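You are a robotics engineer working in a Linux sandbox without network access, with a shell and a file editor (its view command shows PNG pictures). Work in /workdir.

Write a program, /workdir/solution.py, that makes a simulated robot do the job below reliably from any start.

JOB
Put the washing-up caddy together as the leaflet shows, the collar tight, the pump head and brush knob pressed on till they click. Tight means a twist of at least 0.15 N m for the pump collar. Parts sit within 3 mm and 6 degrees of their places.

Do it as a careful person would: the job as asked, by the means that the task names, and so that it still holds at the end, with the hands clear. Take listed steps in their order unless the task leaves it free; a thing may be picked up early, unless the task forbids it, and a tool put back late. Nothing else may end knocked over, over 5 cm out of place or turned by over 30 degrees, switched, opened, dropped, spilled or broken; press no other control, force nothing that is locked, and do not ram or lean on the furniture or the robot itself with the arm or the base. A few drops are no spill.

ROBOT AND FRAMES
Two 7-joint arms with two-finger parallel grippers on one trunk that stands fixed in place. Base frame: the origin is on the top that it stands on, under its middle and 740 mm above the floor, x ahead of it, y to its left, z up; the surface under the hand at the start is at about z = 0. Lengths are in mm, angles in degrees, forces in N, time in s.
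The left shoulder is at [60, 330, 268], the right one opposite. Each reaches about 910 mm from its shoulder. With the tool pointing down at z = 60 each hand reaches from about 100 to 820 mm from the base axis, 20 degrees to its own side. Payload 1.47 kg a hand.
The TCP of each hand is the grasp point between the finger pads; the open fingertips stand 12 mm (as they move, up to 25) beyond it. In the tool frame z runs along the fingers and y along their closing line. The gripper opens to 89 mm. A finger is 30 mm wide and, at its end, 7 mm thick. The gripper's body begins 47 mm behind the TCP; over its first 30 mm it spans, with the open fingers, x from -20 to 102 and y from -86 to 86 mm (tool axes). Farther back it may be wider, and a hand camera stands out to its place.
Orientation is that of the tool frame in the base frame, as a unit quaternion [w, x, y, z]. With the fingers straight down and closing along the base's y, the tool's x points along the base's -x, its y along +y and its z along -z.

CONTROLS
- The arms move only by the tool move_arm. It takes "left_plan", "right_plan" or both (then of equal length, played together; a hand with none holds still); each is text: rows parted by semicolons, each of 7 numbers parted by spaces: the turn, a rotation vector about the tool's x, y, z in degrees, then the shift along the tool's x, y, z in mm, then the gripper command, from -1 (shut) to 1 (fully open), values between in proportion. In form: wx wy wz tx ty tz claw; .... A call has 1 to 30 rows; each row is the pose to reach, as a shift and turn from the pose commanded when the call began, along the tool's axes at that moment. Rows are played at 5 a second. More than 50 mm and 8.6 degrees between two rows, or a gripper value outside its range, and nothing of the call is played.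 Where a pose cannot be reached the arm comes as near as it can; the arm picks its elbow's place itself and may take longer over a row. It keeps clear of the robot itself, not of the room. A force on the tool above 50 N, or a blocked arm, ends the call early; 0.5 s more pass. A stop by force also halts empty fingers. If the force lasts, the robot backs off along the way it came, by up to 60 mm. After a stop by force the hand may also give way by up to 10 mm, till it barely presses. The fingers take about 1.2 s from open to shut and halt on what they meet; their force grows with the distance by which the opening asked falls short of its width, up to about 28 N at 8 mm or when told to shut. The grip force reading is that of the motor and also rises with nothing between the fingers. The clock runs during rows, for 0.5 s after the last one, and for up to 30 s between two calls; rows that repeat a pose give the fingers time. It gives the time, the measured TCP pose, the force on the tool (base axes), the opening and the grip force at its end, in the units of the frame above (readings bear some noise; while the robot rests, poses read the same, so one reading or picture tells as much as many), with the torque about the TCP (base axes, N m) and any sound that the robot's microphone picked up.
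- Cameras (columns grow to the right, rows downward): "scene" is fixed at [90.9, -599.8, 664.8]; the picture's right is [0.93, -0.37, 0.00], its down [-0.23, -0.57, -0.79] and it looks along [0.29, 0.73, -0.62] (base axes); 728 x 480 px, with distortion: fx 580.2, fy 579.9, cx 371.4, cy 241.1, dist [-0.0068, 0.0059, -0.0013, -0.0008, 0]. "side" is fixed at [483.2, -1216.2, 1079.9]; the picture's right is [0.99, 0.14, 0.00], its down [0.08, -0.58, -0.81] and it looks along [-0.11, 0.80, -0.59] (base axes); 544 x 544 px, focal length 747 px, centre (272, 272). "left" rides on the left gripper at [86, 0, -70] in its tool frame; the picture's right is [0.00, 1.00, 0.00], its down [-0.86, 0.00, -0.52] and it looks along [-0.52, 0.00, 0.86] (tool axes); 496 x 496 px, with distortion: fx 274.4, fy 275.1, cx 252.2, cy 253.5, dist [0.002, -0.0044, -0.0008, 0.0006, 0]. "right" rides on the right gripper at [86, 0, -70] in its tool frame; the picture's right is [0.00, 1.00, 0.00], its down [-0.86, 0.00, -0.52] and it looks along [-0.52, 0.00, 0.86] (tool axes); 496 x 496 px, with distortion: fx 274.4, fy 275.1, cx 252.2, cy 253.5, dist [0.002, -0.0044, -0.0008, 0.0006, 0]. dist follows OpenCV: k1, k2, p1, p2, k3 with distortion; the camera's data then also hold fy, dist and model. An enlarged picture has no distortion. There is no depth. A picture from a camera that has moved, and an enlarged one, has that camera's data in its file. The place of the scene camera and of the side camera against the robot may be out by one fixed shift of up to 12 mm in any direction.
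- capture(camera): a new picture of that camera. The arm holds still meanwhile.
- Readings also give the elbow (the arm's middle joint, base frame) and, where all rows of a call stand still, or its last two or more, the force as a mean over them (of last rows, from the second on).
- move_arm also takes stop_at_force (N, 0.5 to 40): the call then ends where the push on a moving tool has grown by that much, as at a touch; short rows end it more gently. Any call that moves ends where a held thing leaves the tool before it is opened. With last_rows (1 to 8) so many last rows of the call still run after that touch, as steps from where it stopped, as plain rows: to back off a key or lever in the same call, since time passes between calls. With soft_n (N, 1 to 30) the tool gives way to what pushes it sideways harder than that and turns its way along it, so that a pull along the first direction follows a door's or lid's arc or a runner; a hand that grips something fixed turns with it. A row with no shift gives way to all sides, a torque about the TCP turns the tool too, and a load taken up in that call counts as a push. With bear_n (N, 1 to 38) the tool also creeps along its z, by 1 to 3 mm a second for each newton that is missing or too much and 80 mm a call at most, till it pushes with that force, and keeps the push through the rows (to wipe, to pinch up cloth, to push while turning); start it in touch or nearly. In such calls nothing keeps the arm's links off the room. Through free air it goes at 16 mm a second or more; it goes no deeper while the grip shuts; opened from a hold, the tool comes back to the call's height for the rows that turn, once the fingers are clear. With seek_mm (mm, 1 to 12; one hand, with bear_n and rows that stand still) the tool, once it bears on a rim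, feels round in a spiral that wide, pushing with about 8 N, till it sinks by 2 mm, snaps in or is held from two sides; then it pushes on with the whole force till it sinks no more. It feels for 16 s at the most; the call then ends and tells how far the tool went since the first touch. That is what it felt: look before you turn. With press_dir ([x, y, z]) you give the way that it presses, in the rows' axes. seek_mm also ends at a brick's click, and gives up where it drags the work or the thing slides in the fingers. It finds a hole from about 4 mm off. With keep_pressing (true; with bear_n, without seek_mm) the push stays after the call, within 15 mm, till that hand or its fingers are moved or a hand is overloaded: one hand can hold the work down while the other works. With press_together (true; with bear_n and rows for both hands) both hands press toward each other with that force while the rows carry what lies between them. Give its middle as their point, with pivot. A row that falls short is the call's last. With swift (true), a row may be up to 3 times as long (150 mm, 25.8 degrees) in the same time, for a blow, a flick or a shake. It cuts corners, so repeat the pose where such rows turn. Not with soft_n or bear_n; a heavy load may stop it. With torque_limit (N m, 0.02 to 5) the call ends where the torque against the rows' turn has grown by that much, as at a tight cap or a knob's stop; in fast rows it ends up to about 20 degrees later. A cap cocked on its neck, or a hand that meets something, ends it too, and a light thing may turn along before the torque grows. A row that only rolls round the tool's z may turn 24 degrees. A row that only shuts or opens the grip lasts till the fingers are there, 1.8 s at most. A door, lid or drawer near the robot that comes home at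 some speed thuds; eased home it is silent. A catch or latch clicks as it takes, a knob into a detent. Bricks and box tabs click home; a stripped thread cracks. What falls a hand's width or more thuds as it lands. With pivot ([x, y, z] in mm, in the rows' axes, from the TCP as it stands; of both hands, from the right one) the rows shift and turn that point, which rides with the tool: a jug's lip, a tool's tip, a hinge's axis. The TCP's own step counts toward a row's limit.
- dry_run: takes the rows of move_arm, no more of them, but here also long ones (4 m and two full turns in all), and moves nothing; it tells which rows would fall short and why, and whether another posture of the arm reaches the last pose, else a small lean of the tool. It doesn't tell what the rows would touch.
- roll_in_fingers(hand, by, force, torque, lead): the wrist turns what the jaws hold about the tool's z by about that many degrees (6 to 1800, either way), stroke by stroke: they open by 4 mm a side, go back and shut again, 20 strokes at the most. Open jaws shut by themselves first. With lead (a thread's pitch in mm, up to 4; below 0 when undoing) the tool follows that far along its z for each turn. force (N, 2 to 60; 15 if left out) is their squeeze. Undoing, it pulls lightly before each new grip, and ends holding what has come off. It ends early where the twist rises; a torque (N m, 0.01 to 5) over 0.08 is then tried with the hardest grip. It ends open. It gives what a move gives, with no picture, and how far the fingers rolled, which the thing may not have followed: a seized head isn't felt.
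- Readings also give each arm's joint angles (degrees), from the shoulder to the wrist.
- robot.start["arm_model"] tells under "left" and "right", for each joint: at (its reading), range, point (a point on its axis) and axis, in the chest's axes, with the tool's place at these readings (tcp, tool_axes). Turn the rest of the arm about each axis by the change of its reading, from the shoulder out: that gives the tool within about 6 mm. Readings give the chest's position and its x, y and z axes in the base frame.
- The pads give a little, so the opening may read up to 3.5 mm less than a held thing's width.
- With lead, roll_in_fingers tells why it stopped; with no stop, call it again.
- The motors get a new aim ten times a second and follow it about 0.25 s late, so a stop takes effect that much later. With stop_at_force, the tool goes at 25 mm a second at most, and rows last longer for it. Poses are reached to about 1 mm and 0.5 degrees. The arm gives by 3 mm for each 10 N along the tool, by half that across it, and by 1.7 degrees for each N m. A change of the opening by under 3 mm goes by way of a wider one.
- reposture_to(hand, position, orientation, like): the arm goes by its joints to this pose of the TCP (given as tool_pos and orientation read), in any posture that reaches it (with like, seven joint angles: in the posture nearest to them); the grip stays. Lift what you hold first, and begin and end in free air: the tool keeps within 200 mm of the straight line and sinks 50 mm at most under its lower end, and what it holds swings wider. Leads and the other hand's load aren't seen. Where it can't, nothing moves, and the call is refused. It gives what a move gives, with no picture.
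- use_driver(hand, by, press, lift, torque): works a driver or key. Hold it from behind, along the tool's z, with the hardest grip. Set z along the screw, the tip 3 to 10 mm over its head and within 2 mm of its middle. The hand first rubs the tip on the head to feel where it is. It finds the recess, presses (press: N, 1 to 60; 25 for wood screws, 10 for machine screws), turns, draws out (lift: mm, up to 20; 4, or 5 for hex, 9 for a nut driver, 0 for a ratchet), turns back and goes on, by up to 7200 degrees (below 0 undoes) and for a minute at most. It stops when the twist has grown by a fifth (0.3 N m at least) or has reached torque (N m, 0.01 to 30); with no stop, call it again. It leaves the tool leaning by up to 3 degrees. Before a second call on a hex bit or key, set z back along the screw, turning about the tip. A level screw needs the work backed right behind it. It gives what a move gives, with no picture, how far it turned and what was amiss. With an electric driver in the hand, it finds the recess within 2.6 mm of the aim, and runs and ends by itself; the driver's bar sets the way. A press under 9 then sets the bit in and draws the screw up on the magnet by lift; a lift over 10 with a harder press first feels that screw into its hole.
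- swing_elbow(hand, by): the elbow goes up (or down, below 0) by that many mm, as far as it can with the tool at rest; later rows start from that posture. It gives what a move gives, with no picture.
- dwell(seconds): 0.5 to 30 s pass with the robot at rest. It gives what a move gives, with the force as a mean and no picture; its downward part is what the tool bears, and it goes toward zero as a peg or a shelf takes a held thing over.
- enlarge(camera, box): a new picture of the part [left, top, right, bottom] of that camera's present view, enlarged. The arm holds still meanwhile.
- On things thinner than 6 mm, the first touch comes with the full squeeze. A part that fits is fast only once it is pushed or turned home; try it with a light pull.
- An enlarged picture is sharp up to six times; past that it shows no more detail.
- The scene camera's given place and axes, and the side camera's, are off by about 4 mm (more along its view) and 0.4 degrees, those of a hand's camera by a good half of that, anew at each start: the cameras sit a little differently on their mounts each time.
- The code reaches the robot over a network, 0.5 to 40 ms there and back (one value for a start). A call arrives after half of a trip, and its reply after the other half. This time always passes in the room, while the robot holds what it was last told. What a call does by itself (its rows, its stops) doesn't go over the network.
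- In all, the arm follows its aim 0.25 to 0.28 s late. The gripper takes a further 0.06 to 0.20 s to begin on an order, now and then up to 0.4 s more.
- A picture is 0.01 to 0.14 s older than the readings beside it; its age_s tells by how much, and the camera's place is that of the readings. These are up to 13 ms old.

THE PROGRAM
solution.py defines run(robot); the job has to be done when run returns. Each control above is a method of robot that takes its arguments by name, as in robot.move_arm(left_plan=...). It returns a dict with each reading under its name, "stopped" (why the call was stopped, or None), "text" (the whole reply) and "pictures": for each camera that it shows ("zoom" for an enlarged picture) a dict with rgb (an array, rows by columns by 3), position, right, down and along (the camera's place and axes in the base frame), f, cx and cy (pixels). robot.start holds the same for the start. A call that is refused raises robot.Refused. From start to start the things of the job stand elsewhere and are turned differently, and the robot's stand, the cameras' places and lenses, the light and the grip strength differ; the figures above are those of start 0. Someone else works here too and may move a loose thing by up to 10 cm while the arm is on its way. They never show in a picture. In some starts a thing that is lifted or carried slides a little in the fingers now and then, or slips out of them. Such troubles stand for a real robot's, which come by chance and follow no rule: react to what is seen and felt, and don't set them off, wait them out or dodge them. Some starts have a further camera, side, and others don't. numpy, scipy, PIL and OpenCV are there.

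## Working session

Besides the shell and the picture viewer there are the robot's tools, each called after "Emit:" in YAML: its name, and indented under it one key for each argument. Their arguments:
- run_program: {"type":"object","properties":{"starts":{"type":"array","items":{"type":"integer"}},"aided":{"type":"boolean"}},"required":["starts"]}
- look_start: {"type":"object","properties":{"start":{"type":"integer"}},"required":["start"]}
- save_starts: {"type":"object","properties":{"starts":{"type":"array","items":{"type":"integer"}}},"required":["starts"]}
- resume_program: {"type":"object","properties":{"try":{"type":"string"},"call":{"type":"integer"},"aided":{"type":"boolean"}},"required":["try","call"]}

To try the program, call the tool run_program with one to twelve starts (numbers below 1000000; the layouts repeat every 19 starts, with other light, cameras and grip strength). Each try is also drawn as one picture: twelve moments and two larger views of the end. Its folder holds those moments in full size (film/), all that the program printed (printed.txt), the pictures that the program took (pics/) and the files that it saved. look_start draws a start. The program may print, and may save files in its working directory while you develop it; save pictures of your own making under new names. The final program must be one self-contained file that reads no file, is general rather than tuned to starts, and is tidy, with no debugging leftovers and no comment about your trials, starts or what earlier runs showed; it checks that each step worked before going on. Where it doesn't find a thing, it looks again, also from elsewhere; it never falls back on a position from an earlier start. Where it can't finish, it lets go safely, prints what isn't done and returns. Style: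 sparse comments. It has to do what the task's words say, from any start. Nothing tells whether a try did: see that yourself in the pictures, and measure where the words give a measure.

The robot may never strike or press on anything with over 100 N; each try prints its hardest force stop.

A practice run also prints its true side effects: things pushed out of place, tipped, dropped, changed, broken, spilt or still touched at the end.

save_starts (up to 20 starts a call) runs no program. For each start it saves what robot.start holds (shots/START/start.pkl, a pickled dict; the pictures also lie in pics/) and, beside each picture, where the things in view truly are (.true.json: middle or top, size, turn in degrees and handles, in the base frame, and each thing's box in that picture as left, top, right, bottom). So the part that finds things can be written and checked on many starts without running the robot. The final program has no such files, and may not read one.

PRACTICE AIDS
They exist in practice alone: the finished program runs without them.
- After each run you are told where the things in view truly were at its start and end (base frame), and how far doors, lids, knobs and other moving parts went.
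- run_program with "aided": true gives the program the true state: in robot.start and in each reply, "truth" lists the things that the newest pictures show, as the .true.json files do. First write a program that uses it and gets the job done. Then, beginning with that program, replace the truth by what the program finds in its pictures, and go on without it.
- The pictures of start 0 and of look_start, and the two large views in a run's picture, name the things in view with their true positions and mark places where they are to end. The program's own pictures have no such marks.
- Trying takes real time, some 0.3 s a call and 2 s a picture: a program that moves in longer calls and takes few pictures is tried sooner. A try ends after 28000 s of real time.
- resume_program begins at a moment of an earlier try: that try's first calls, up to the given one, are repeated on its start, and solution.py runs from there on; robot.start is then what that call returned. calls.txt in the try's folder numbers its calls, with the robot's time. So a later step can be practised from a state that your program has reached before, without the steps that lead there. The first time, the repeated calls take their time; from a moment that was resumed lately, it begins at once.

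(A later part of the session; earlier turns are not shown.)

Emit:
run_program:
  starts: [44,45,46,47,48,49]
  aided: true

```text
start 44: the program ran to its end; ended at 2229 s after 1712 calls; force stops 0; side effects: caddy bottle is still touched; picture: runs/033_start44/film.png
truly, at the start (base frame, mm): caddy base middle [361.0, 84.0, 18.0], turned 94.0 degrees; square soap bottle middle [149.0, 424.0, 53.0], turned -67.0 degrees; soap pump middle [336.0, 289.0, 74.0], turned -98.0 degrees; sponge grate middle [197.0, -95.0, 40.0], turned -177.0 degrees; brush head middle [286.0, -120.0, 44.0], turned -21.0 degrees; cloth rail middle [355.0, -146.0, 67.0], turned 2.0 degrees; pump collar middle [183.0, 204.0, 9.0], turned 160.0 degrees; pump head middle [388.0, 249.0, 12.0], turned -167.0 degrees; brush knob middle [322.0, -204.0, 43.0], turned -77.0 degrees; leaflet middle [557.0, 65.0, 133.0], turned -90.0 degrees; pump packing middle [287.0, 336.0, 24.0], turned -98.0 degrees; rail packing middle [275.0, -150.0, 12.0], turned -88.0 degrees; red baby t-shirt middle [373.0, 567.0, 20.0], its own corners (two of the hem, then the upper outer ends) [[329.0, 588.0, 1.0], [361.0, 584.0, 2.0], [311.0, 597.0, 3.0], [403.0, 513.0, 1.0]], the middle of its top edge [380.0, 636.0, 2.0], 28% lying open
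truly, at the end (base frame, mm): caddy base middle [360.0, 85.0, 18.0], turned 94.0 degrees; square soap bottle middle [190.0, 60.0, 80.0], turned 90.0 degrees; soap pump middle [336.0, 288.0, 74.0], turned -98.0 degrees; sponge grate middle [197.0, -95.0, 40.0], turned -177.0 degrees; brush head middle [286.0, -120.0, 44.0], turned -21.0 degrees; cloth rail middle [355.0, -146.0, 67.0], turned 2.0 degrees; pump collar middle [183.0, 204.0, 9.0], turned 160.0 degrees; pump head middle [388.0, 249.0, 12.0], turned -167.0 degrees; brush knob middle [322.0, -204.0, 43.0], turned -77.0 degrees; rail packing middle [275.0, -150.0, 12.0], turned -88.0 degrees; pump packing middle [287.0, 336.0, 24.0], turned -98.0 degrees; leaflet middle [557.0, 65.0, 133.0], turned -90.0 degrees; yellow baby t-shirt middle [373.0, -379.0, 23.0], its own corners (two of the hem, then the upper outer ends) [[429.0, -428.0, 35.0], [277.0, -430.0, 2.0], [359.0, -284.0, 1.0], [448.0, -411.0, 27.0]], the middle of its top edge [440.0, -425.0, 2.0], 25% lying open
Trying again: the bottle slipped out of the fingers
Trying again: the bottle does not go in
Trying again: the bottle does not go in
Trying again: the bottle does not go in
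Trying again: the bottle does not go in
Trying again: the bottle does not go in
Trying again: the bottle does not go in
Trying again: the bottle does not go in
Trying again: the bottle does not go in
Trying again: the bottle does not go in
Trying again: the bottle does not go in
Trying again: the bottle does not go in
Trying again: the bottle does not go in
Trying again: the bottle does not go in
Trying again: the bottle does not go in
Trying again: the bottle does not go in
Trying again: the bottle does not go in
Trying again: the bottle does not go in
Trying again: the bottle does not go in
Trying again: the bottle does not go in
Trying again: the bottle does not go in
Trying again: the left arm finds no way to its work
Trying again: the left arm finds no way to its work
Not done: bottle, pump, collar, pump head, grate, brush head, knob, rail

start 45: the program ran to its end; ended at 990 s after 516 calls; force stops 0; side effects: none; picture: runs/033_start45/film.png
truly, at the start (base frame, mm): caddy base middle [354.0, 26.0, 18.0], turned -106.0 degrees; square soap bottle middle [517.0, 332.0, 53.0], turned -41.0 degrees; soap pump middle [428.0, 233.0, 74.0], turned -86.0 degrees; sponge grate middle [243.0, -219.0, 40.0], turned -86.0 degrees; brush head middle [320.0, -173.0, 44.0], turned -86.0 degrees; cloth rail middle [388.0, -208.0, 67.0], turned 4.0 degrees; pump collar middle [361.0, 277.0, 23.0], turned -165.0 degrees; pump head middle [219.0, 334.0, 12.0], turned -177.0 degrees; brush knob middle [339.0, -237.0, 43.0], turned 39.0 degrees; leaflet middle [593.0, -79.0, 133.0], turned -90.0 degrees; rail packing middle [308.0, -214.0, 12.0], turned -86.0 degrees; pump packing middle [370.0, 269.0, 24.0], turned -86.0 degrees; yellow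 baby t-shirt middle [423.0, -429.0, 23.0], its own corners (two of the hem, then the upper outer ends) [[479.0, -478.0, 35.0], [327.0, -480.0, 2.0], [409.0, -334.0, 1.0], [498.0, -461.0, 27.0]], the middle of its top edge [490.0, -475.0, 2.0], 25% lying open; red baby t-shirt middle [423.0, 517.0, 20.0], its own corners (two of the hem, then the upper outer ends) [[379.0, 538.0, 1.0], [411.0, 534.0, 2.0], [361.0, 547.0, 3.0], [453.0, 463.0, 1.0]], the middle of its top edge [430.0, 586.0, 2.0], 28% lying open
truly, at the end (base frame, mm): caddy base middle [354.0, 26.0, 18.0], turned -106.0 degrees; square soap bottle middle [368.0, 105.0, 59.0], turned -16.0 degrees; soap pump middle [369.0, 106.0, 77.0], turned -67.0 degrees; sponge grate middle [345.0, 29.0, 37.0], turned 74.0 degrees; brush head middle [324.0, -49.0, 43.0], turned -40.0 degrees; cloth rail middle [383.0, -14.0, 76.0], turned -16.0 degrees; pump collar middle [368.0, 105.0, 103.0], turned -111.0 degrees; pump head middle [366.0, 96.0, 137.0], turned -106.0 degrees; brush knob middle [324.0, -49.0, 73.0], turned 37.0 degrees; red baby t-shirt middle [423.0, 517.0, 20.0], its own corners (two of the hem, then the upper outer ends) [[379.0, 538.0, 1.0], [411.0, 534.0, 2.0], [361.0, 547.0, 3.0], [453.0, 463.0, 1.0]], the middle of its top edge [430.0, 586.0, 2.0], 28% lying open; yellow baby t-shirt middle [423.0, -429.0, 23.0], its own corners (two of the hem, then the upper outer ends) [[479.0, -478.0, 35.0], [327.0, -480.0, 2.0], [409.0, -334.0, 1.0], [498.0, -461.0, 27.0]], the middle of its top edge [490.0, -475.0, 2.0], 25% lying open; pump packing middle [370.0, 269.0, 24.0], turned -86.0 degrees
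Trying again: the collar slipped out of the fingers
Trying again: the grate slipped out of the fingers
Trying again: the rail slipped out of the fingers
Trying again: the rail does not go in
The caddy is put together.

start 46: the program ran to its end; ended at 806 s after 401 calls; force stops 0; side effects: none; picture: runs/033_start46/film.png
truly, at the start (base frame, mm): caddy base middle [209.0, -93.0, 18.0], turned -3.0 degrees; square soap bottle middle [212.0, 185.0, 48.0], turned -4.0 degrees; soap pump middle [431.0, 131.0, 74.0], turned -91.0 degrees; sponge grate middle [251.0, -307.0, 40.0], turned -97.0 degrees; brush head middle [335.0, -278.0, 44.0], turned -97.0 degrees; cloth rail middle [394.0, -325.0, 67.0], turned -7.0 degrees; pump collar middle [507.0, 276.0, 9.0], turned 41.0 degrees; pump head middle [451.0, -15.0, 12.0], turned -178.0 degrees; brush knob middle [313.0, -380.0, 43.0], turned 34.0 degrees; pump packing middle [376.0, 172.0, 24.0], turned -91.0 degrees; rail packing middle [315.0, -315.0, 12.0], turned -97.0 degrees; leaflet middle [603.0, -136.0, 133.0], turned -90.0 degrees; yellow baby t-shirt middle [423.0, -529.0, 23.0], its own corners (two of the hem, then the upper outer ends) [[479.0, -578.0, 35.0], [327.0, -580.0, 2.0], [409.0, -434.0, 1.0], [498.0, -561.0, 27.0]], the middle of its top edge [490.0, -575.0, 2.0], 25% lying open; red baby t-shirt middle [423.0, 417.0, 20.0], its own corners (two of the hem, then the upper outer ends) [[379.0, 438.0, 1.0], [411.0, 434.0, 2.0], [361.0, 447.0, 3.0], [454.0, 363.0, 1.0]], the middle of its top edge [430.0, 486.0, 2.0], 28% lying open
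truly, at the end (base frame, mm): caddy base middle [209.0, -93.0, 18.0], turned -3.0 degrees; square soap bottle middle [128.0, -98.0, 59.0], turned -3.0 degrees; soap pump middle [128.0, -98.0, 77.0], turned -93.0 degrees; sponge grate middle [208.0, -102.0, 37.0], turned 177.0 degrees; brush head middle [288.0, -105.0, 43.0], turned -99.0 degrees; cloth rail middle [241.0, -55.0, 76.0], turned -93.0 degrees; pump collar middle [128.0, -98.0, 103.0], turned -23.0 degrees; pump head middle [138.0, -98.0, 136.0], turned -2.0 degrees; brush knob middle [288.0, -105.0, 73.0], turned 30.0 degrees; yellow baby t-shirt middle [423.0, -529.0, 23.0], its own corners (two of the hem, then the upper outer ends) [[479.0, -578.0, 35.0], [327.0, -580.0, 2.0], [409.0, -434.0, 1.0], [498.0, -561.0, 27.0]], the middle of its top edge [490.0, -575.0, 2.0], 25% lying open; red baby t-shirt middle [423.0, 417.0, 20.0], its own corners (two of the hem, then the upper outer ends) [[379.0, 438.0, 1.0], [411.0, 434.0, 2.0], [361.0, 447.0, 3.0], [454.0, 363.0, 1.0]], the middle of its top edge [430.0, 486.0, 2.0], 28% lying open; rail packing middle [315.0, -316.0, 12.0], turned -97.0 degrees
Trying again: the pump head slipped out of the fingers
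Trying again: the grate slipped out of the fingers
Trying again: the rail slipped out of the fingers
Trying again: there is no way to grasp the rail
The caddy is put together.

start 47: the program ran to its end; ended at 801 s after 399 calls; force stops 0; side effects: none; picture: runs/033_start47/film.png
truly, at the start (base frame, mm): caddy base middle [275.0, -31.0, 18.0], turned -131.0 degrees; square soap bottle middle [195.0, 248.0, 48.0], turned 170.0 degrees; soap pump middle [394.0, 177.0, 74.0], turned -90.0 degrees; sponge grate middle [297.0, -279.0, 40.0], turned -93.0 degrees; brush head middle [340.0, -200.0, 44.0], turned -4.0 degrees; cloth rail middle [442.0, -262.0, 67.0], turned -2.0 degrees; pump collar middle [442.0, -18.0, 9.0], turned 158.0 degrees; pump head middle [385.0, 323.0, 12.0], turned 176.0 degrees; brush knob middle [372.0, -314.0, 43.0], turned -109.0 degrees; rail packing middle [362.0, -260.0, 12.0], turned -92.0 degrees; leaflet middle [595.0, -128.0, 133.0], turned -89.0 degrees; yellow baby t-shirt middle [423.0, -479.0, 23.0], its own corners (two of the hem, then the upper outer ends) [[479.0, -528.0, 35.0], [327.0, -530.0, 2.0], [409.0, -384.0, 1.0], [498.0, -511.0, 27.0]], the middle of its top edge [490.0, -525.0, 2.0], 25% lying open; pump packing middle [338.0, 217.0, 24.0], turned -90.0 degrees
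truly, at the end (base frame, mm): caddy base middle [275.0, -31.0, 18.0], turned -131.0 degrees; square soap bottle middle [320.0, 36.0, 59.0], turned 140.0 degrees; soap pump middle [320.0, 36.0, 77.0], turned -160.0 degrees; sponge grate middle [268.0, -25.0, 37.0], turned 49.0 degrees; brush head middle [217.0, -86.0, 43.0], turned 39.0 degrees; cloth rail middle [286.0, -80.0, 76.0], turned -41.0 degrees; pump collar middle [320.0, 36.0, 103.0], turned 135.0 degrees; pump head middle [314.0, 29.0, 136.0], turned -130.0 degrees; brush knob middle [217.0, -86.0, 73.0], turned -103.0 degrees; yellow baby t-shirt middle [423.0, -479.0, 23.0], its own corners (two of the hem, then the upper outer ends) [[479.0, -528.0, 35.0], [327.0, -530.0, 2.0], [409.0, -384.0, 1.0], [498.0, -511.0, 27.0]], the middle of its top edge [490.0, -525.0, 2.0], 25% lying open; red baby t-shirt middle [423.0, 467.0, 20.0], its own corners (two of the hem, then the upper outer ends) [[379.0, 488.0, 1.0], [411.0, 484.0, 2.0], [361.0, 497.0, 3.0], [454.0, 413.0, 1.0]], the middle of its top edge [430.0, 536.0, 2.0], 28% lying open; rail packing middle [362.0, -260.0, 12.0], turned -92.0 degrees
Trying again: the pump slipped out of the fingers
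Trying again: the grate slipped out of the fingers
Trying again: the brush head slipped out of the fingers
Trying again: the rail slipped out of the fingers
Trying again: the rail slipped out of the fingers
The caddy is put together.

start 48: the program ran to its end; ended at 1775 s after 946 calls; force stops 0; side effects: caddy rail is still touched; picture: runs/033_start48/film.png
truly, at the start (base frame, mm): caddy base middle [232.0, 126.0, 18.0], turned 177.0 degrees; square soap bottle middle [532.0, 473.0, 26.0], turned 29.0 degrees; soap pump middle [402.0, 325.0, 74.0], turned -85.0 degrees; sponge grate middle [253.0, -148.0, 40.0], turned 92.0 degrees; brush head middle [336.0, -80.0, 44.0], turned -86.0 degrees; cloth rail middle [404.0, -116.0, 67.0], turned 4.0 degrees; pump collar middle [338.0, 308.0, 23.0], turned -177.0 degrees; pump head middle [390.0, 440.0, 26.0], turned 82.0 degrees; brush knob middle [342.0, -160.0, 43.0], turned -86.0 degrees; leaflet middle [584.0, 155.0, 133.0], turned -91.0 degrees; pump packing middle [344.0, 360.0, 24.0], turned -85.0 degrees; rail packing middle [324.0, -121.0, 12.0], turned -86.0 degrees; yellow baby t-shirt middle [423.0, -330.0, 23.0], its own corners (two of the hem, then the upper outer ends) [[479.0, -378.0, 35.0], [327.0, -380.0, 2.0], [409.0, -234.0, 1.0], [498.0, -361.0, 27.0]], the middle of its top edge [489.0, -375.0, 2.0], 25% lying open
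truly, at the end (base frame, mm): caddy base middle [245.0, 164.0, 18.0], turned -163.0 degrees; square soap bottle middle [318.0, 196.0, 59.0], turned -163.0 degrees; soap pump middle [318.0, 196.0, 77.0], turned -98.0 degrees; sponge grate middle [242.0, 172.0, 37.0], turned 17.0 degrees; brush head middle [167.0, 149.0, 43.0], turned -96.0 degrees; cloth rail middle [252.0, 195.0, 118.0], turned -145.0 degrees; pump collar middle [318.0, 196.0, 103.0], turned -161.0 degrees; pump head middle [309.0, 193.0, 137.0], turned -164.0 degrees; brush knob middle [167.0, 149.0, 73.0], turned -96.0 degrees; pump packing middle [344.0, 360.0, 24.0], turned -85.0 degrees; rail packing middle [324.0, -122.0, 12.0], turned -86.0 degrees; leaflet middle [584.0, 155.0, 133.0], turned -91.0 degrees; yellow baby t-shirt middle [423.0, -330.0, 23.0], its own corners (two of the hem, then the upper outer ends) [[479.0, -378.0, 35.0], [327.0, -380.0, 2.0], [409.0, -234.0, 1.0], [498.0, -361.0, 27.0]], the middle of its top edge [489.0, -375.0, 2.0], 25% lying open
Trying again: the pump head slipped out of the fingers
Trying again: the knob slipped out of the fingers
Trying again: the rail slipped out of the fingers
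Trying again: the base is not where it was
Trying again: there is no room to put the rail down
Trying again: there is no room to put the rail down
Trying again: there is no room to put the rail down
Trying again: there is no room to put the rail down
Trying again: there is no room to put the rail down
Trying again: there is no room to put the rail down
Trying again: there is no room to put the rail down
Trying again: there is no room to put the rail down
Trying again: there is no room to put the rail down
Trying again: there is no room to put the rail down
Trying again: there is no room to put the rail down
Trying again: there is no room to put the rail down
Trying again: there is no room to put the rail down
Trying again: there is no room to put the rail down
Trying again: there is no room to put the rail down
Trying again: there is no room to put the rail down
Trying again: there is no room to put the rail down
Trying again: there is no room to put the rail down
Trying again: there is no room to put the rail down
Trying again: there is no room to put the rail down
Not done: rail

start 49: the program ran to its end; ended at 1727 s after 701 calls; force stops 0; side effects: none; picture: runs/033_start49/film.png
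truly, at the start (base frame, mm): caddy base middle [236.0, -64.0, 18.0], turned -17.0 degrees; square soap bottle middle [306.0, 269.0, 62.0], turned 37.0 degrees; soap pump middle [385.0, 196.0, 74.0], turned -80.0 degrees; sponge grate middle [290.0, -266.0, 40.0], turned -86.0 degrees; brush head middle [367.0, -221.0, 44.0], turned -86.0 degrees; cloth rail middle [434.0, -256.0, 67.0], turned 4.0 degrees; pump collar middle [438.0, -4.0, 9.0], turned -179.0 degrees; pump head middle [363.0, 113.0, 9.0], turned -7.0 degrees; brush knob middle [372.0, -300.0, 43.0], turned -86.0 degrees; rail packing middle [355.0, -262.0, 12.0], turned -86.0 degrees; pump packing middle [324.0, 226.0, 24.0], turned -80.0 degrees; leaflet middle [610.0, -61.0, 133.0], turned -93.0 degrees; yellow baby t-shirt middle [423.0, -479.0, 23.0], its own corners (two of the hem, then the upper outer ends) [[479.0, -528.0, 35.0], [327.0, -530.0, 2.0], [409.0, -384.0, 1.0], [498.0, -511.0, 27.0]], the middle of its top edge [490.0, -525.0, 2.0], 25% lying open
truly, at the end (base frame, mm): caddy base middle [236.0, -64.0, 18.0], turned -17.0 degrees; square soap bottle middle [157.0, -48.0, 59.0], turned 72.0 degrees; soap pump middle [157.0, -47.0, 77.0], turned -84.0 degrees; sponge grate middle [232.0, -72.0, 37.0], turned 163.0 degrees; brush head middle [309.0, -97.0, 43.0], turned -90.0 degrees; cloth rail middle [276.0, -36.0, 76.0], turned 73.0 degrees; pump collar middle [157.0, -48.0, 103.0], turned 174.0 degrees; pump head middle [166.0, -50.0, 136.0], turned -19.0 degrees; brush knob middle [309.0, -97.0, 73.0], turned -3.0 degrees; yellow baby t-shirt middle [423.0, -479.0, 23.0], its own corners (two of the hem, then the upper outer ends) [[479.0, -528.0, 35.0], [327.0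, -530.0, 2.0], [409.0, -384.0, 1.0], [498.0, -511.0, 27.0]], the middle of its top edge [490.0, -525.0, 2.0], 25% lying open; red baby t-shirt middle [423.0, 467.0, 20.0], its own corners (two of the hem, then the upper outer ends) [[379.0, 488.0, 1.0], [411.0, 484.0, 2.0], [361.0, 497.0, 3.0], [454.0, 413.0, 1.0]], the middle of its top edge [430.0, 536.0, 2.0], 28% lying open; rail packing middle [355.0, -261.0, 12.0], turned -86.0 degrees
Trying again: the pump head has shifted in the fingers
Trying again: the left arm finds no way back
Trying again: the left arm finds no way back
Trying again: the left arm finds no way back
Trying again: the left arm finds no way back
Trying again: the grate slipped out of the fingers
Trying again: the knob slipped out of the fingers
Trying again: the rail slipped out of the fingers
Trying again: the rail lies differently
Trying again: the right hand met something on its way
Trying again: the rail is not where it was
Trying again: there is no way to grasp the rail
Trying again: there is no way to grasp the rail
Trying again: the fingers did not close on the part
Trying again: there is no way to grasp the rail
The caddy is put together.
```

```bash
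cd /workdir; sed -n 13,62p runs/033_start44/notes.txt | cut -c1-190; tail -12 runs/033_start44/notes.txt | cut -c1-190
```

```text
#12 c74 373s confirm pump 0.23 [402.6 210.7  97.3] z[ -6  46 -88] x92
#13 c115 459s search pump 0.25 [395.8 102.7  37.6] z[ 15 -98  10] x98
#14 c122 491s confirm pump 0.18 [363.7  41.9 124.4] z[ 43 -48 -77] x-46
#15 c122 530s search pump 0.59 [335.9 289.1  17.7] z[  0   0 100] x-3
#16 c127 572s confirm pump 0.50 [335.7 288.9  17.8] z[  0   0 100] x-112
#17 c127 576s search collar 0.78 [182.6 203.8   0. ] z[  0   0 100] x-1
#18 c127 589s search pump head 0.67 [397.5 250.6   0. ] z[  0   0 100] x-168
#19 c127 592s search grate 0.77 [196.7 -95.4  24. ] z[  0   0 100] x4
#20 c127 596s search brush head 0.64 [ 285.7 -120.6   24. ] z[  0   0 100] x3
#21 c127 604s search knob 0.58 [ 321.6 -204.    24. ] z[  0   0 100] x-0
#22 c127 606s search rail 0.72 [ 354.9 -146.7    4. ] z[  0   0 100] x2
#23 c127 610s pick bottle 11.43 [157.4 458.8 146.1] z[-12 -36 -92] x18 left w51.4 tilt15 c46
#24 c131 641s take bottle 0.71 [155.1 411.5   7.4] z[-12  27  96] x-67
FORCED DROP bottle at [282.8 458.4 206.4]
   c137 move_arm None ['heard: thud']
>> Trying again: the bottle slipped out of the fingers
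#25 c143 684s search bottle 0.29 [412.6 508.2  49.2] z[-30 -95  -9] x-21
#26 c148 709s confirm bottle 0.53 [430.7 423.3  25.7] z[-93  37   0] x42
#27 c148 710s pick bottle 46.17 [290.6 479.5 119.7] z[ 66 -26 -71] x158 left w51.4 tilt45 c152
#28 c152 722s take bottle 0.37 [432.5 423.6  25.7] z[-93  36   0] x92
#29 c163 780s parent base 0.62 d[ 0.2  0.  -0. ] r[-0. -0. -0.]
#30 c163 780s in hand bottle 0.54 d[-0.1  0.3  1.1] r[-0.3 -0.  -0. ]
#31 c165 786s lowered bottle 23.38 d[-0.2  0.5 23.4] r[-0.2 -0.3  0.3] 
#32 c167 793s lowered bottle 13.58 d[-0.2  0.2 13.6] r[-0.2 -0.1  0.1] 
#33 c168 795s pushed bottle 13.68 d[ 0.2  0.2 13.7] r[-0.1  0.2  0. ] 
#34 c170 799s lowered bottle 13.58 d[ 0.6 -0.1 13.6] r[-0.2  0.2  0.1] 
#35 c171 802s pushed bottle 13.58 d[ 0.7  0.3 13.6] r[-0.1  0.2 -0. ] 
#36 c173 807s lowered bottle 13.68 d[-0.3  0.3 13.7] r[-0.1  0.2  0. ] 
#37 c174 809s pushed bottle 13.68 d[-0.2  0.5 13.7] r[-0.1  0.2  0. ] 
#38 c176 813s lowered bottle 13.58 d[ 0.2 -0.8 13.6] r[-0.1  0.2  0. ] 
#39 c177 817s pushed bottle 13.58 d[ 0.4 -0.7 13.6] r[-0.1  0.2  0. ] 
#40 c179 821s lowered bottle 13.58 d[ 0.7  1.1 13.6] r[-0.4  0.4  0.1] 
#41 c180 823s pushed bottle 13.68 d[ 0.7  0.9 13.7] r[-0.3  0.4 -0. ] 
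#42 c182 829s lowered bottle 13.68 d[-1.   0.5 13.7] r[ 0.1 -0.3  0. ] 
#43 c183 832s pushed bottle 13.68 d[-0.9  0.4 13.7] r[ 0.  -0.2 -0.1] 
#44 c185 837s lowered bottle 13.78 d[ 0.4 -0.5 13.8] r[ 0. -0. -0.] 
#45 c186 841s pushed bottle 13.68 d[ 0.8  0.1 13.7] r[0.  0.2 0. ] 
#46 c189 847s parent base 0.62 d[ 0.1 -0.2 -0. ] r[-0. -0.  0.]
#47 c189 847s in hand bottle 0.52 d[-0.1  0.   0.5] r[ 0.5  0.  -0. ]
#48 c191 853s lowered bottle 23.87 d[ 0.7  0.9 23.9] r[0.1 0.1 0. ] 
#49 c193 861s lowered bottle 13.87 d[-0.2  0.8 13.9] r[0.1 0.1 0. ] 
#50 c194 865s pushed bottle 13.87 d[ 0.2  0.8 13.9] r[ 0.2  0.1 -0. ] 
#51 c196 870s lowered bottle 13.97 d[ 0.7  0.7 14. ] r[0.1 0.5 0.1] 
#52 c197 873s pushed bottle 13.87 d[ 0.4  0.9 13.9] r[-0.2  0.1  0. ] 
#53 c199 878s lowered bottle 14.07 d[-0.3  0.9 14.1] r[0.1 0.  0.1] 
#54 c200 882s pushed bottle 14.07 d[-0.2  1.1 14.1] r[-0.1  0.1 -0.1] 
#55 c202 888s lowered bottle 14.17 d[ 0.2 -0.8 14.2] r[-0.1  0.1 -0. ] 
#56 c203 891s pushed bottle 14.07 d[ 0.5 -0.8 14.1] r[-0.1  0.1 -0. ] 
#57 c205 896s lowered bottle 13.87 d[ 0.5  1.  13.9] r[-0.3  0.1 -0.1] 
#58 c206 899s pushed bottle 13.87 d[ 0.6  1.1 13.9] r[-0.4  0.2 -0. ] 
#915 c1689 4543s lowered bottle 15.12 d[ 0.4 -1.3 15.1] r[ 0.   0.2 -0. ] 
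#916 c1690 4545s pushed bottle 15.12 d[ 0.5 -1.4 15.1] r[ 0.   0.2 -0. ] 
#917 c1692 4547s lowered bottle 15.32 d[ 0.8  0.2 15.3] r[-0.2  0.2 -0.1] 
#918 c1693 4549s pushed bottle 15.32 d[ 0.9 -0.  15.3] r[-0.1  0.2 -0.1] 
#919 c1695 4551s lowered bottle 15.32 d[-0.5 -0.1 15.3] r[-0.  -0.1 -0.1] 
#920 c1696 4552s pushed bottle 15.22 d[-0.3 -0.2 15.2] r[-0.  -0.1 -0.1] 
#921 c1698 4554s lowered bottle 14.92 d[ 0.9 -0.4 14.9] r[-0.  -0.1 -0.1] 
#922 c1699 4556s pushed bottle 14.92 d[ 0.9 -0.5 14.9] r[-0.1  0.  -0.1] 
>> Trying again: the bottle does not go in
>> Trying again: the left arm finds no way to its work
>> Trying again: the left arm finds no way to its work
>> Not done: bottle, pump, collar, pump head, grate, brush head, knob, rail
```

```bash
cd /workdir && grep -n "FORCED DROP rail" runs/033_start48/notes.txt; awk '/FORCED DROP rail/{f=1} f' runs/033_start48/notes.txt | head -40 | cut -c1-190
```

```text
98:FORCED DROP rail at [309.3  16.3 193.1]
FORCED DROP rail at [309.3  16.3 193.1]
>> Trying again: the rail slipped out of the fingers
#92 c463 1942s search rail 0.58 [270.4  22.4   3. ] z[-49 -87   0] x-147
#93 c471 1981s confirm rail 0.68 [273.6  32.5  12.2] z[-43 -89  14] x110
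#94 c471 1983s pick rail 70.42 [159.2 -30.4  96.5] z[ 27  28 -92] x-111 left w6 tilt60 c123
#95 c478 2022s take rail 0.62 [272.9  31.   12.2] z[-43 -89  14] x110
# c482 refused left [ 81.  20.  -2. 109. -15.  88.  94.] it found no way there; nothing moved
# c483 refused left [ 81.  20.  -2. 109. -15.  88.  94.] it found no way there; nothing moved
# c484 refused left [ 81.  20.  -2. 109. -15.  88.  94.] it found no way there; nothing moved
# c485 refused left [ 81.  20.  -2. 109. -15.  88.  94.] it found no way there; nothing moved
#96 c496 2096s parent base 0.03 d[0.6 1.  0. ] r[0. 0. 0.]
>> Trying again: the base is not where it was
#97 c510 2173s search base 0.54 [244.8 163.9  -0. ] z[  0   0 100] x-163
#98 c519 2210s confirm base 0.35 [244.6 164.7   0. ] z[  0   0 100] x-163
#99 c534 2263s search base 0.33 [254.4 165.7   0. ] z[  0   0 100] x-162
#100 c543 2297s confirm base 0.40 [245.4 164.7  -0. ] z[  0   0 100] x-163
#101 c569 2382s search base 0.36 [245.3 165.1   0. ] z[  0   0 100] x-163
#102 c583 2428s confirm base 0.20 [241.5 176.9  -0. ] z[  0   0 100] x-163
# c584 refused right [145. -84.  10. 133. 157. -70. 151.] it found no way there; nothing moved
#103 c601 2497s search base 0.33 [254.4 165.9   0. ] z[  0   0 100] x-162
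#104 c611 2528s confirm base 0.37 [244.5 164.3  -0. ] z[  0   0 100] x-162
#105 c625 2581s parent base 0.62 d[-0.2  0.8  0. ] r[-0.  0. -0.]
#106 c625 2581s in hand rail 0.32 d[  6.5 -19.5 -10.2] r[-14.3  -4.6   0.9]
>> Trying again: there is no room to put the rail down
#107 c641 2647s parent base 0.54 d[ 0.1 -0.3  0. ] r[-0.  0. -0.]
#108 c641 2648s in hand rail 0.24 d[-11.   34.8  34.4] r[41.2 12.2  1.2]
>> Trying again: there is no room to put the rail down
#109 c658 2723s parent base 0.56 d[0.1 0.1 0. ] r[-0.  0. -0.]
#110 c658 2724s in hand rail 0.22 d[-10.8  33.3  32.1] r[39.8 12.6 -0.1]
>> Trying again: there is no room to put the rail down
#111 c673 2797s parent base 0.57 d[ 0.2 -0.5  0. ] r[-0.  0. -0.]
#112 c673 2797s in hand rail 0.22 d[-11.1  34.9  33.5] r[41.  12.6  0.7]
>> Trying again: there is no room to put the rail down
#113 c688 2857s parent base 0.61 d[-0.2  0.2 -0. ] r[ 0.  0. -0.]
#114 c688 2857s in hand rail 0.33 d[  6.5 -19.8  -9.7] r[-14.8  -4.7   0.1]
>> Trying again: there is no room to put the rail down
# c690 refused right [118. -69.   6. 142. 124. -38.  74.] it found no way there; nothing moved
#115 c706 2920s parent base 0.57 d[-0.  -0.3  0. ] r[-0.  0.  0.]
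#116 c706 2921s in hand rail 0.23 d[-11.2  34.8  32.7] r[40.7 12.6  0.3]
>> Trying again: there is no room to put the rail down
```

```bash
cd /workdir && python dev/st.py 033_start44 26 28 30 && cp v/n.png v/n1.png && python dev/st.py 033_start48 93 95 96 98 106 && grep -E "^c(47[89]|48[0-9]|49[0-6]) " runs/033_start48/trace.txt | cut -c1-200; sed -n 1,12p runs/033_start44/notes.txt | cut -c1-170
```

```text
c478 enlarge camera=left box=[  5  90 315 400]
c479 move_arm  | l [169.2, -21.0, 61.3] w19.9 F[-0.6, -0.9, 0.2]
c480 move_arm stop_at_force=5 | l [177.9, -12.2, 32.5] w19.9 F[0.6, -0.8, 0.4]
c481 move_arm  | l [177.8, -12.2, 32.4] w6.0 F[-0.3, 1.1, 0.0]
c482 move_arm  | l [177.5, -12.1, 72.8] w6.0 F[0.4, -0.5, -0.3]
c483 reposture_to hand=left like=[ 67.  13.  12. 124. -21.  71.  40.] | l [193.4, -22.6, 98.5] w6.0 F[0.3, -0.2, -1.0]
c484 reposture_to hand=left like=[ 73.  17.   6. 116. -18.  80.  68.] | l [197.8, -25.2, 114.2] w6.0 F[-0.4, -0.5, -0.7]
c485 reposture_to hand=left like=[ 76.  18.   3. 113. -17.  84.  81.] | l [199.3, -27.4, 122.6] w6.0 F[0.2, 0.7, -0.6]
c486 reposture_to hand=left like=[ 85.  26. -18. 110. -17. 100. 157.] | l [264.3, 68.6, 140.7] w6.0 F[0.8, -0.1, -0.3]
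c487 move_arm stop_at_force=5 | l [264.5, 67.2, 131.8] w6.0 F[0.8, -2.9, 2.5]
c488 move_arm  | r [319.7, -500.0, 379.8] w88.4 F[-0.6, 0.5, -0.8]
c489 reposture_to hand=right like=[  1. -44.   6. 123.  -4.  92.  92.] | r [325.4, -311.2, 422.8] w88.4 F[0.3, -0.1, 0.3]
c490 reposture_to hand=right like=[ 35. -57.  11. 126.  -7.  94.  96.] | r [224.2, -186.2, 456.0] w88.4 F[0.2, 0.6, 0.3]
c491 reposture_to hand=right like=[ 69. -70.  17. 129. -11.  96. 101.] | r [92.8, -165.5, 478.1] w88.4 F[0.5, 0.1, -0.3]
c492 reposture_to hand=right like=[113. -60.  10. 142. -27.  98. -10.] | r [69.9, -130.8, 379.0] w88.4 F[-0.5, -0.3, 0.2]
c493 reposture_to hand=right like=[ 156.  -50.    4.  156.  -44.  100. -121.] | r [-3.8, -114.6, 299.1] w88.4 F[0.7, 0.9, -0.6]
c494 reposture_to hand=right like=[ 145.  -47.  -16.  174.  -68.   77. -113.] | r [63.1, -56.3, 173.7] w88.4 F[0.2, 0.6, -0.2]
c495 enlarge camera=left box=[  0 146 350 496]
c496 enlarge camera=right box=[143 110 338 306]
#0 c31 62s search leaflet 0.79 [558.7  63.2   0. ] z[  0   0 100] x-90
#1 c31 63s search base 0.58 [360.1  85.9  -0. ] z[  0   0 100] x94
#2 c52 112s calibrated base 0.18 [360.3  83.7  -0. ] z[  0   0 100] x94[array([-1.2,  1.1, -0.8,  0.5, -1. ,  0.3]), array([ 0.3, -0.8, -6.1, -1.9,  0.2, -0.8])]
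#3 c52 121s search pump packing 0.64 [287. 336.  -0.] z[  0   0 100] x82
#4 c52 127s search rail packing 0.71 [ 274.8 -149.9   -0. ] z[  0   0 100] x92
#5 c52 142s search bottle 0.34 [144.  434.1   0. ] z[  0   0 100] x20
#6 c59 202s confirm bottle 0.69 [154.9 411.2   7.4] z[-12  27  96] x-67
#7 c59 211s search pump 0.36 [397.4  44.5  37.6] z[-2 99 10] x-89
#8 c64 261s confirm pump 0.15 [416.4  36.8  37.6] z[-11  99  10] x-84
#9 c64 261s search pump 0.27 [421.7  -9.2  37.6] z[-21  97  10] x-78
#10 c69 301s confirm pump 0.18 [433.7  -4.9  63.9] z[-12  97 -20] x138
#11 c69 328s search pump 0.37 [368.3 254.1 106.6] z[ 33  -4 -94] x-12
```

View /workdir/v/n1.png

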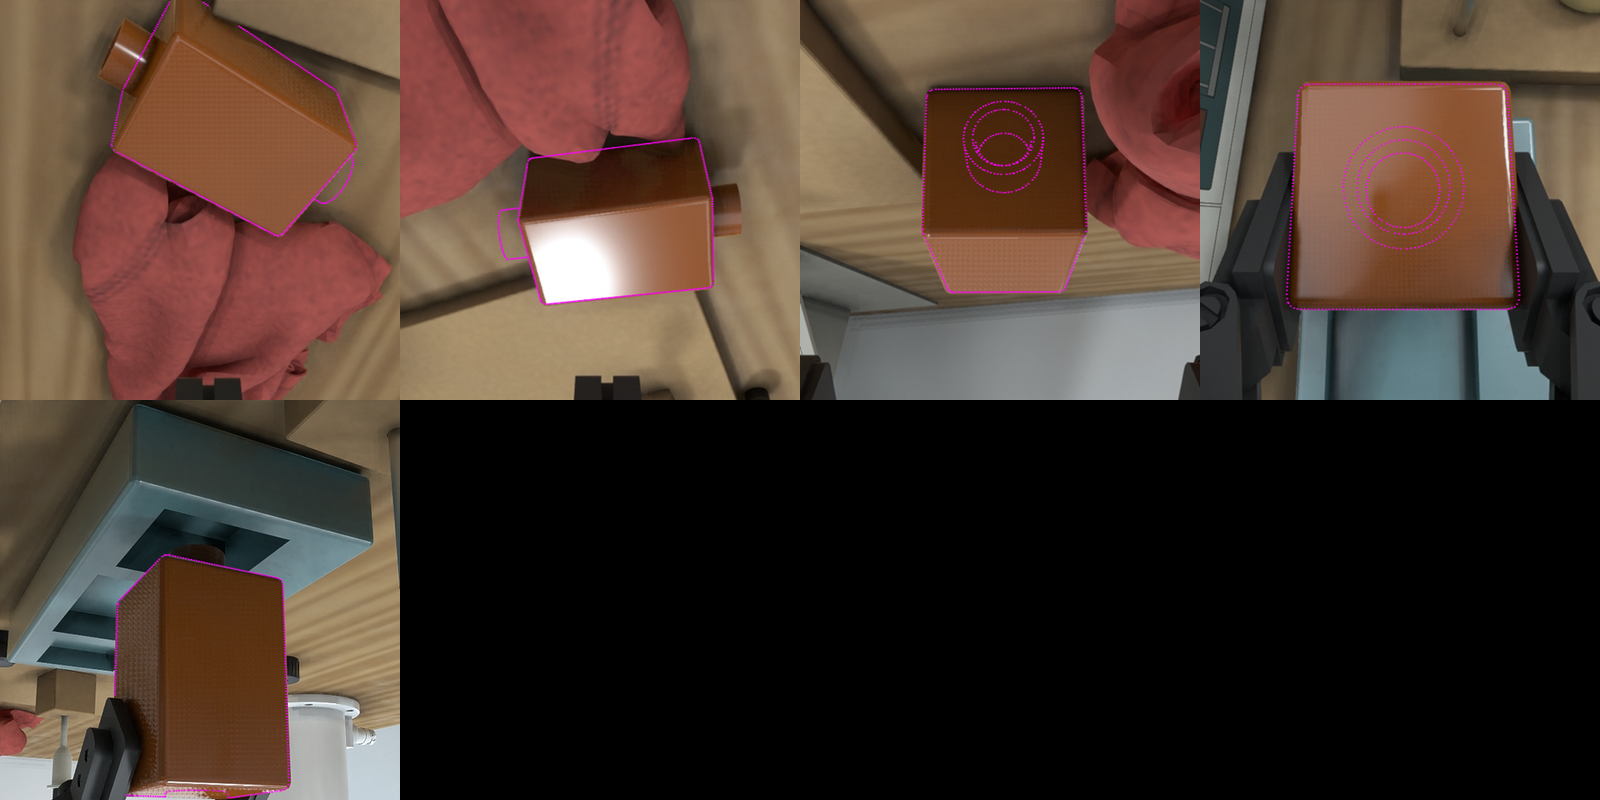

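View /workdir/v/n.png

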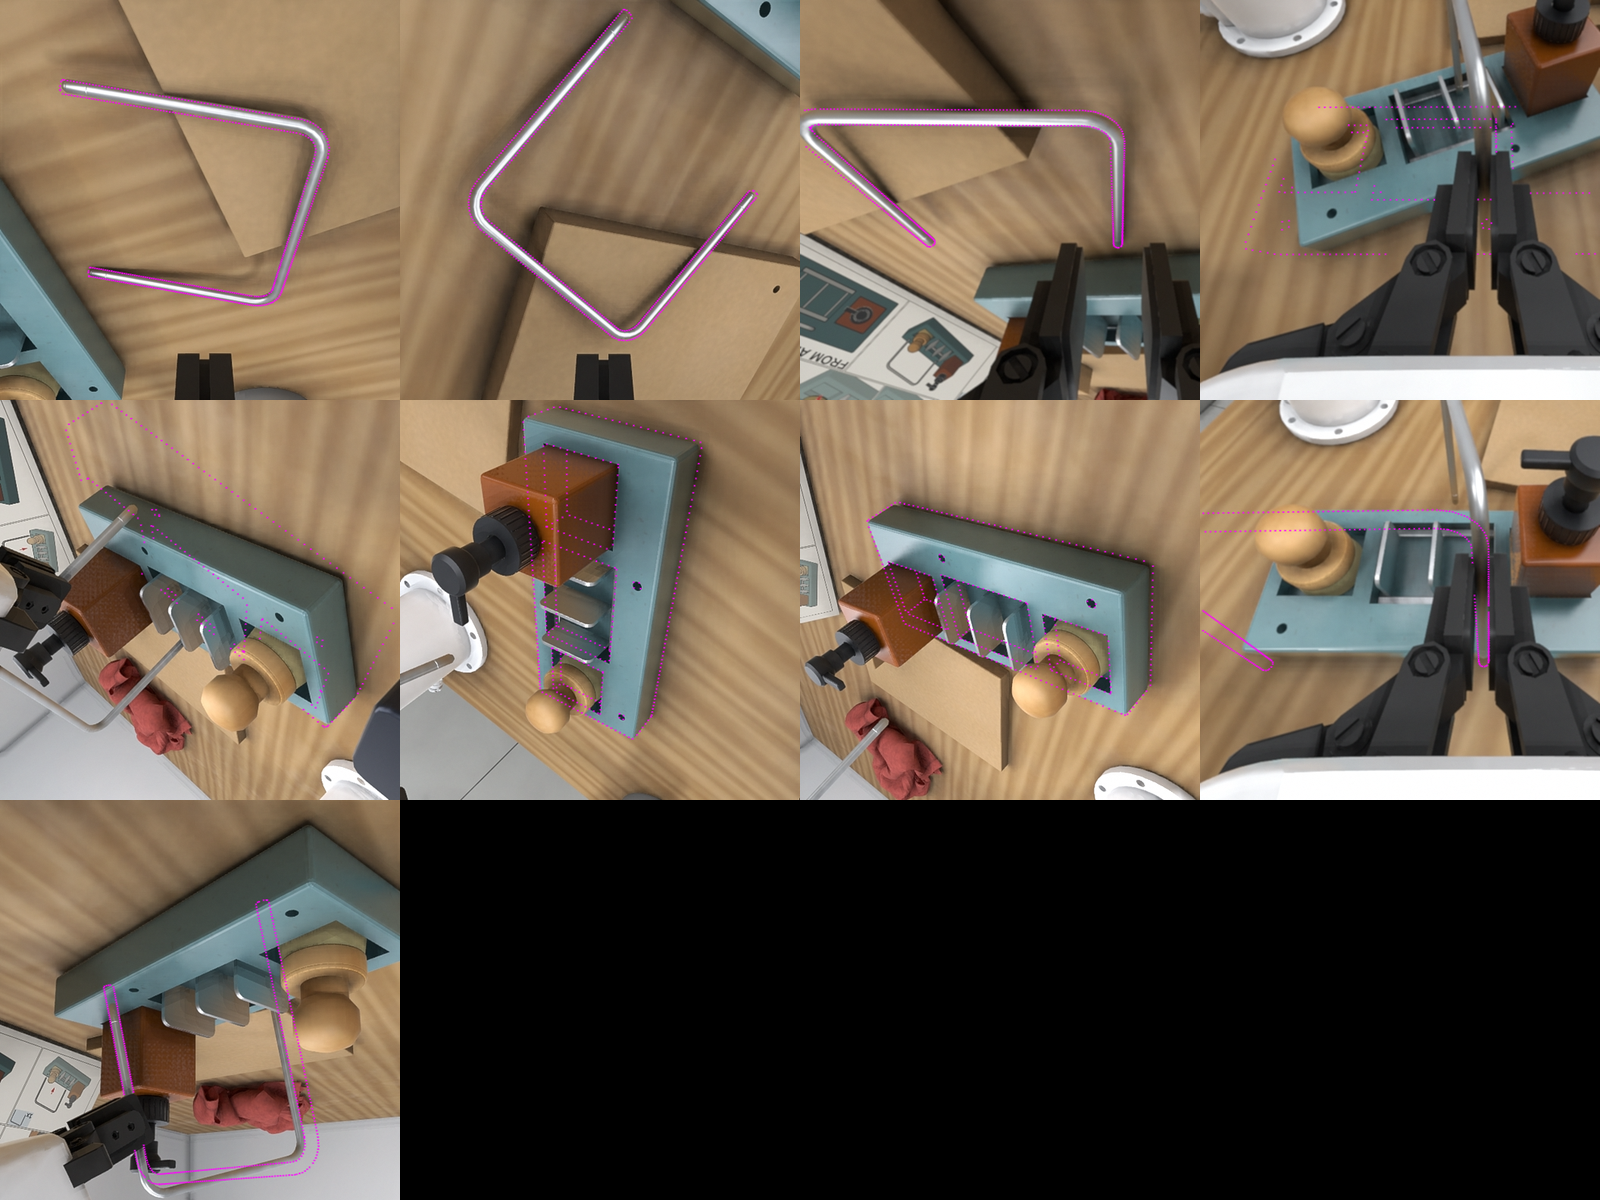

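```bash
cd /workdir && for r in runs/032_start{38,42,43} runs/033_start{45,46,47,49}; do echo "== $r"; awk '/FORCED DROP rail/{f=1} f' $r/notes.txt | grep -E "pick|in hand|hand over|>>|verify rail" | cut -c1-150; done
```

```text
== runs/032_start38
>> Trying again: the rail slipped out of the fingers
#93 c448 1477s pick rail 60.00 [ 346.9 -145.   120.9] z[-31   1 -95] x-107 left w6 tilt60 c106
>> Trying again: the rail lies differently
#95 c455 1503s pick rail 60.00 [ 351.8 -146.5  120.9] z[-31   1 -95] x-106 left w6 tilt60 c114
#98 c473 1547s in hand rail 0.66 d[1.1 2.1 0.5] r[ 0.4 -0.5  0.3]
#100 c479 1560s verify rail 0.75 d[-1.  -0.7  0.1] r[-1.1  1.2 -0. ]
>> The caddy is put together.
== runs/032_start42
>> Trying again: the rail slipped out of the fingers
#82 c406 1285s pick rail 0.00 [411.  -70.  218.3] z[-11 -15 -98] x53 right w6 tilt0 c21
#85 c420 1327s in hand rail 0.68 d[-0.1  0.5  0.4] r[ 0.4  0.2 -0.2]
#88 c427 1352s verify rail 0.71 d[-0.1 -0.   0. ] r[-2.   0.1 -0.2]
>> The caddy is put together.
== runs/032_start43
>> Trying again: the rail slipped out of the fingers
>> Trying again: there is no way to grasp the rail
>> Trying again: there is no way to grasp the rail
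#141 c765 2798s pick rail 81.00 [ 297.4 -255.5  119.2] z[   0    0 -100] x89 left w6 tilt90 c148
>> Trying again: the left arm finds no way to its work
>> Trying again: the left arm finds no way to its work
#143 c787 2892s hand over rail 39.47 [393.4 -45.3 241.1] z[-37  78 -50] x114 right w6 tilt30 c254
#144 c792 2908s in hand rail 0.44 d[-7.7  1.5 -0.5] r[0.4 0.9 0.4]
>> Trying again: the rail has shifted in the fingers
>> Trying again: the left arm finds no way to its work
#145 c808 2973s hand over rail 39.47 [365.5 -80.8 240.6] z[  0  87 -49] x89 right w6 tilt30 c249
#146 c812 2986s in hand rail 0.50 d[ 3.4 -1.4  2.7] r[-0.  -0.7 -0.4]
>> Trying again: the rail has shifted in the fingers
#147 c816 3002s hand over rail 39.47 [365.5 -80.8 240.6] z[  0  87 -49] x89 right w6 tilt30 c215
#148 c820 3013s in hand rail 0.49 d[1.9 1.2 0.9] r[0.7 0.2 0.1]
#150 c836 3075s in hand rail 0.67 d[33.1 19.3  5.7] r[  9.4 -15.6  -0.9]
#152 c850 3123s in hand rail 0.66 d[-0.1 -0.1 -0.3] r[-0.3  0.1 -0. ]
#154 c856 3145s verify rail 0.71 d[-0.7  0.4  0.4] r[-1.2  1.7 -0.2]
>> The caddy is put together.
== runs/033_start45
>> Trying again: the rail slipped out of the fingers
#82 c355 1340s pick rail 78.00 [ 454.4 -186.6  118.5] z[  6 -16 -99] x6 left w6 tilt90 c48
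#84 c368 1385s hand over rail 0.00 [344.1 -94.5 294.3] z[-30  64 -71] x-155 right w6 tilt0 c174
#85 c372 1391s in hand rail 0.29 d[ 6.1 22.1 46.8] r[29.6  9.2 -9.6]
#88 c390 1453s pick rail 100.03 [233.2 138.1  95.2] z[   0    0 -100] x90 right w6 tilt90 c172
#91 c411 1513s in hand rail 0.55 d[ 1.3  0.9 -0.7] r[ 0.  -2.  -1.6]
#101 c430 1547s in hand rail 0.56 d[-5.9  2.   0.1] r[0.8 2.9 0.4]
#111 c449 1599s in hand rail 0.55 d[-5.9  1.5  0.2] r[ 0.7  2.5 -0.1]
>> Trying again: the rail does not go in
#120 c472 1680s hand over rail 39.47 [348.3  83.  254.6] z[-47 -88   0] x-28 left w6 tilt30 c196
#121 c477 1696s in hand rail 0.63 d[ 0.8  0.2 -2.7] r[1.7 0.1 1.6]
#123 c493 1751s in hand rail 0.59 d[-6.6  2.4  1. ] r[ 0.4  2.6 -0.5]
#126 c500 1779s verify rail 0.67 d[ 0.9 -1.1  1.2] r[0.2 0.7 0.1]
>> The caddy is put together.
== runs/033_start46
>> Trying again: the rail slipped out of the fingers
>> Trying again: there is no way to grasp the rail
#76 c358 1358s pick rail 81.00 [ 488.  -177.7   95.3] z[  -1   -1 -100] x81 right w6 tilt90 c145
#79 c373 1399s in hand rail 0.64 d[-0.6 -2.   0.5] r[-0.7 -0.   0.3]
#81 c379 1416s verify rail 0.67 d[ 0.3 -0.  -0.2] r[-1.4 -0.   0. ]
>> The caddy is put together.
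== runs/033_start47
>> Trying again: the rail slipped out of the fingers
#78 c341 1265s pick rail 50.52 [ 362.9 -258.    85.6] z[-72  56 -41] x115 right w6 tilt15 c90
>> Trying again: the rail slipped out of the fingers
#82 c360 1343s pick rail 61.48 [ 426.1 -141.    89. ] z[-53  28 -80] x133 right w6 tilt45 c95
#85 c375 1384s in hand rail 0.64 d[-0.4  1.1 -3.5] r[-0.2 -0.5  1.1]
#88 c383 1402s verify rail 0.71 d[-0.1 -0.2  0.2] r[ 1.6  1.7 -0.6]
>> The caddy is put together.
== runs/033_start49
>> Trying again: the rail slipped out of the fingers
#89 c414 1602s pick rail 42.00 [ 470.5 -179.5  119.7] z[ 82  -3 -57] x87 right w6 tilt60 c103
>> Trying again: the rail lies differently
#91 c418 1631s pick rail 39.00 [ 501.3 -185.1  153.3] z[ 43  -1 -90] x-93 right w6 tilt30 c98
>> Trying again: the right hand met something on its way
#101 c450 1870s pick rail 132.48 [ 506.6 -226.7  146.5] z[ 20 -12 -97] x-179 right w6 tilt150 c73
>> Trying again: the rail is not where it was
>> Trying again: there is no way to grasp the rail
>> Trying again: there is no way to grasp the rail
#123 c564 2576s pick rail 123.48 [ 506.6 -231.2  155. ] z[ 25  -7 -97] x-1 right w6 tilt150 c48
>> Trying again: the fingers did not close on the part
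>> Trying again: there is no way to grasp the rail
#137 c656 3153s pick rail 29.36 [287.7  97.1  67.6] z[ 13 -83 -54] x-166 right w6 tilt33 c98
#140 c673 3234s in hand rail 0.65 d[ 0.1 -1.3  0.4] r[-0.6 -0.2  0.1]
#142 c679 3268s verify rail 0.69 d[-0.   0.1  0.3] r[-0.2  0.1 -0. ]
>> The caddy is put together.
```

```bash
cd /workdir && grep -n -B12 -A6 "no way back" runs/033_start49/notes.txt | cut -c1-170 | head -60; ls runs/033_start49/s*.pkl | xargs -n1 basename | tr '\n' ' '
```

```text
49-# c224 refused left [ -10.  -39.  107.   94.  -11.   97. -126.] it found no way there; nothing moved
50-# c224 refused left [  -4.  -38.   99.   85.   -0.   97. -113.] it found no way there; nothing moved
51-# c224 refused left [  -9.  -40.  104.   85.   -5.  100. -121.] it found no way there; nothing moved
52-# c225 refused left [  -7.  -37.  107.  103.  -12.   91. -123.] it found no way there; nothing moved
53-# c226 refused left [  -7.  -37.  107.  103.  -12.   91. -123.] it found no way there; nothing moved
54-# c226 refused left [  -4.  -38.   98.   92.   -3.  100. -133.] it found no way there; nothing moved
55-#44 c229 1004s parent pump 0.57 d[ 0.4 -0.2  0. ] r[-0.  0. -0.]
56-#45 c229 1004s in hand pump head 0.60 d[-0.6  0.  -0.6] r[ 0.3 -0.  -0.1]
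57-#46 c231 1012s lowered pump head 5.53 d[-0.2 -0.1  5.5] r[ 0.1 -0.1 -0.2] 
58-#47 c233 1022s pushed pump head 0.23 d[ 1.6 -0.6  0.2] r[ 0.2 -0.1 -0.2] 
59-#48 c237 1031s verify pump head 0.66 d[-0.1  0.2  0.2] r[-1.2  1.2 -1.7]
60-#49 c237 1033s pick grate 32.33 [ 287.1 -232.6  137.9] z[   0    0 -100] x4 right w2.6 tilt0 c74
61:>> Trying again: the left arm finds no way back
62-#50 c240 1058s pick grate 32.33 [ 291.9 -300.4  137.9] z[   0    0 -100] x4 right w2.6 tilt0 c86
63:>> Trying again: the left arm finds no way back
64-#51 c240 1066s pick grate 27.80 [ 287.1 -232.6  136.4] z[   0    0 -100] x4 right w2.6 tilt0 c86
65:>> Trying again: the left arm finds no way back
66-#52 c240 1074s pick grate 27.80 [ 287.1 -232.6  136.4] z[   0    0 -100] x4 right w2.6 tilt0 c89
67:>> Trying again: the left arm finds no way back
68-#53 c240 1083s pick grate 32.33 [ 287.1 -232.6  137.9] z[   0    0 -100] x-176 right w2.6 tilt0 c97
69-#54 c255 1139s take grate 0.68 [ 289.4 -266.3   24. ] z[  0   0 100] x94
70-FORCED DROP grate at [ 293.8 -164.5  153.8]
71->> Trying again: the grate slipped out of the fingers
72-#55 c268 1170s search grate 0.49 [ 294.8 -192.6   24. ] z[  0   0 100] x52
73-#56 c274 1199s confirm grate 0.66 [ 298.8 -188.6   29.8] z[ -9 -10  99] x51
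s103.pkl s119.pkl s131.pkl s146.pkl s168.pkl s179.pkl s185.pkl s195.pkl s208.pkl s237.pkl s240.pkl s259.pkl s262.pkl s263.pkl s274.pkl s281.pkl s298.pkl s309.pkl s324.pkl s335.pkl s338.pkl s347.pkl s354.pkl s366.pkl s385.pkl s397.pkl s400.pkl s414.pkl s418.pkl s425.pkl s426.pkl s450.pkl s453.pkl s454.pkl s470.pkl s542.pkl s564.pkl s571.pkl s572.pkl s581.pkl s65.pkl s656.pkl s665.pkl s679.pkl s685.pkl s691.pkl s72.pkl s90.pkl 
```

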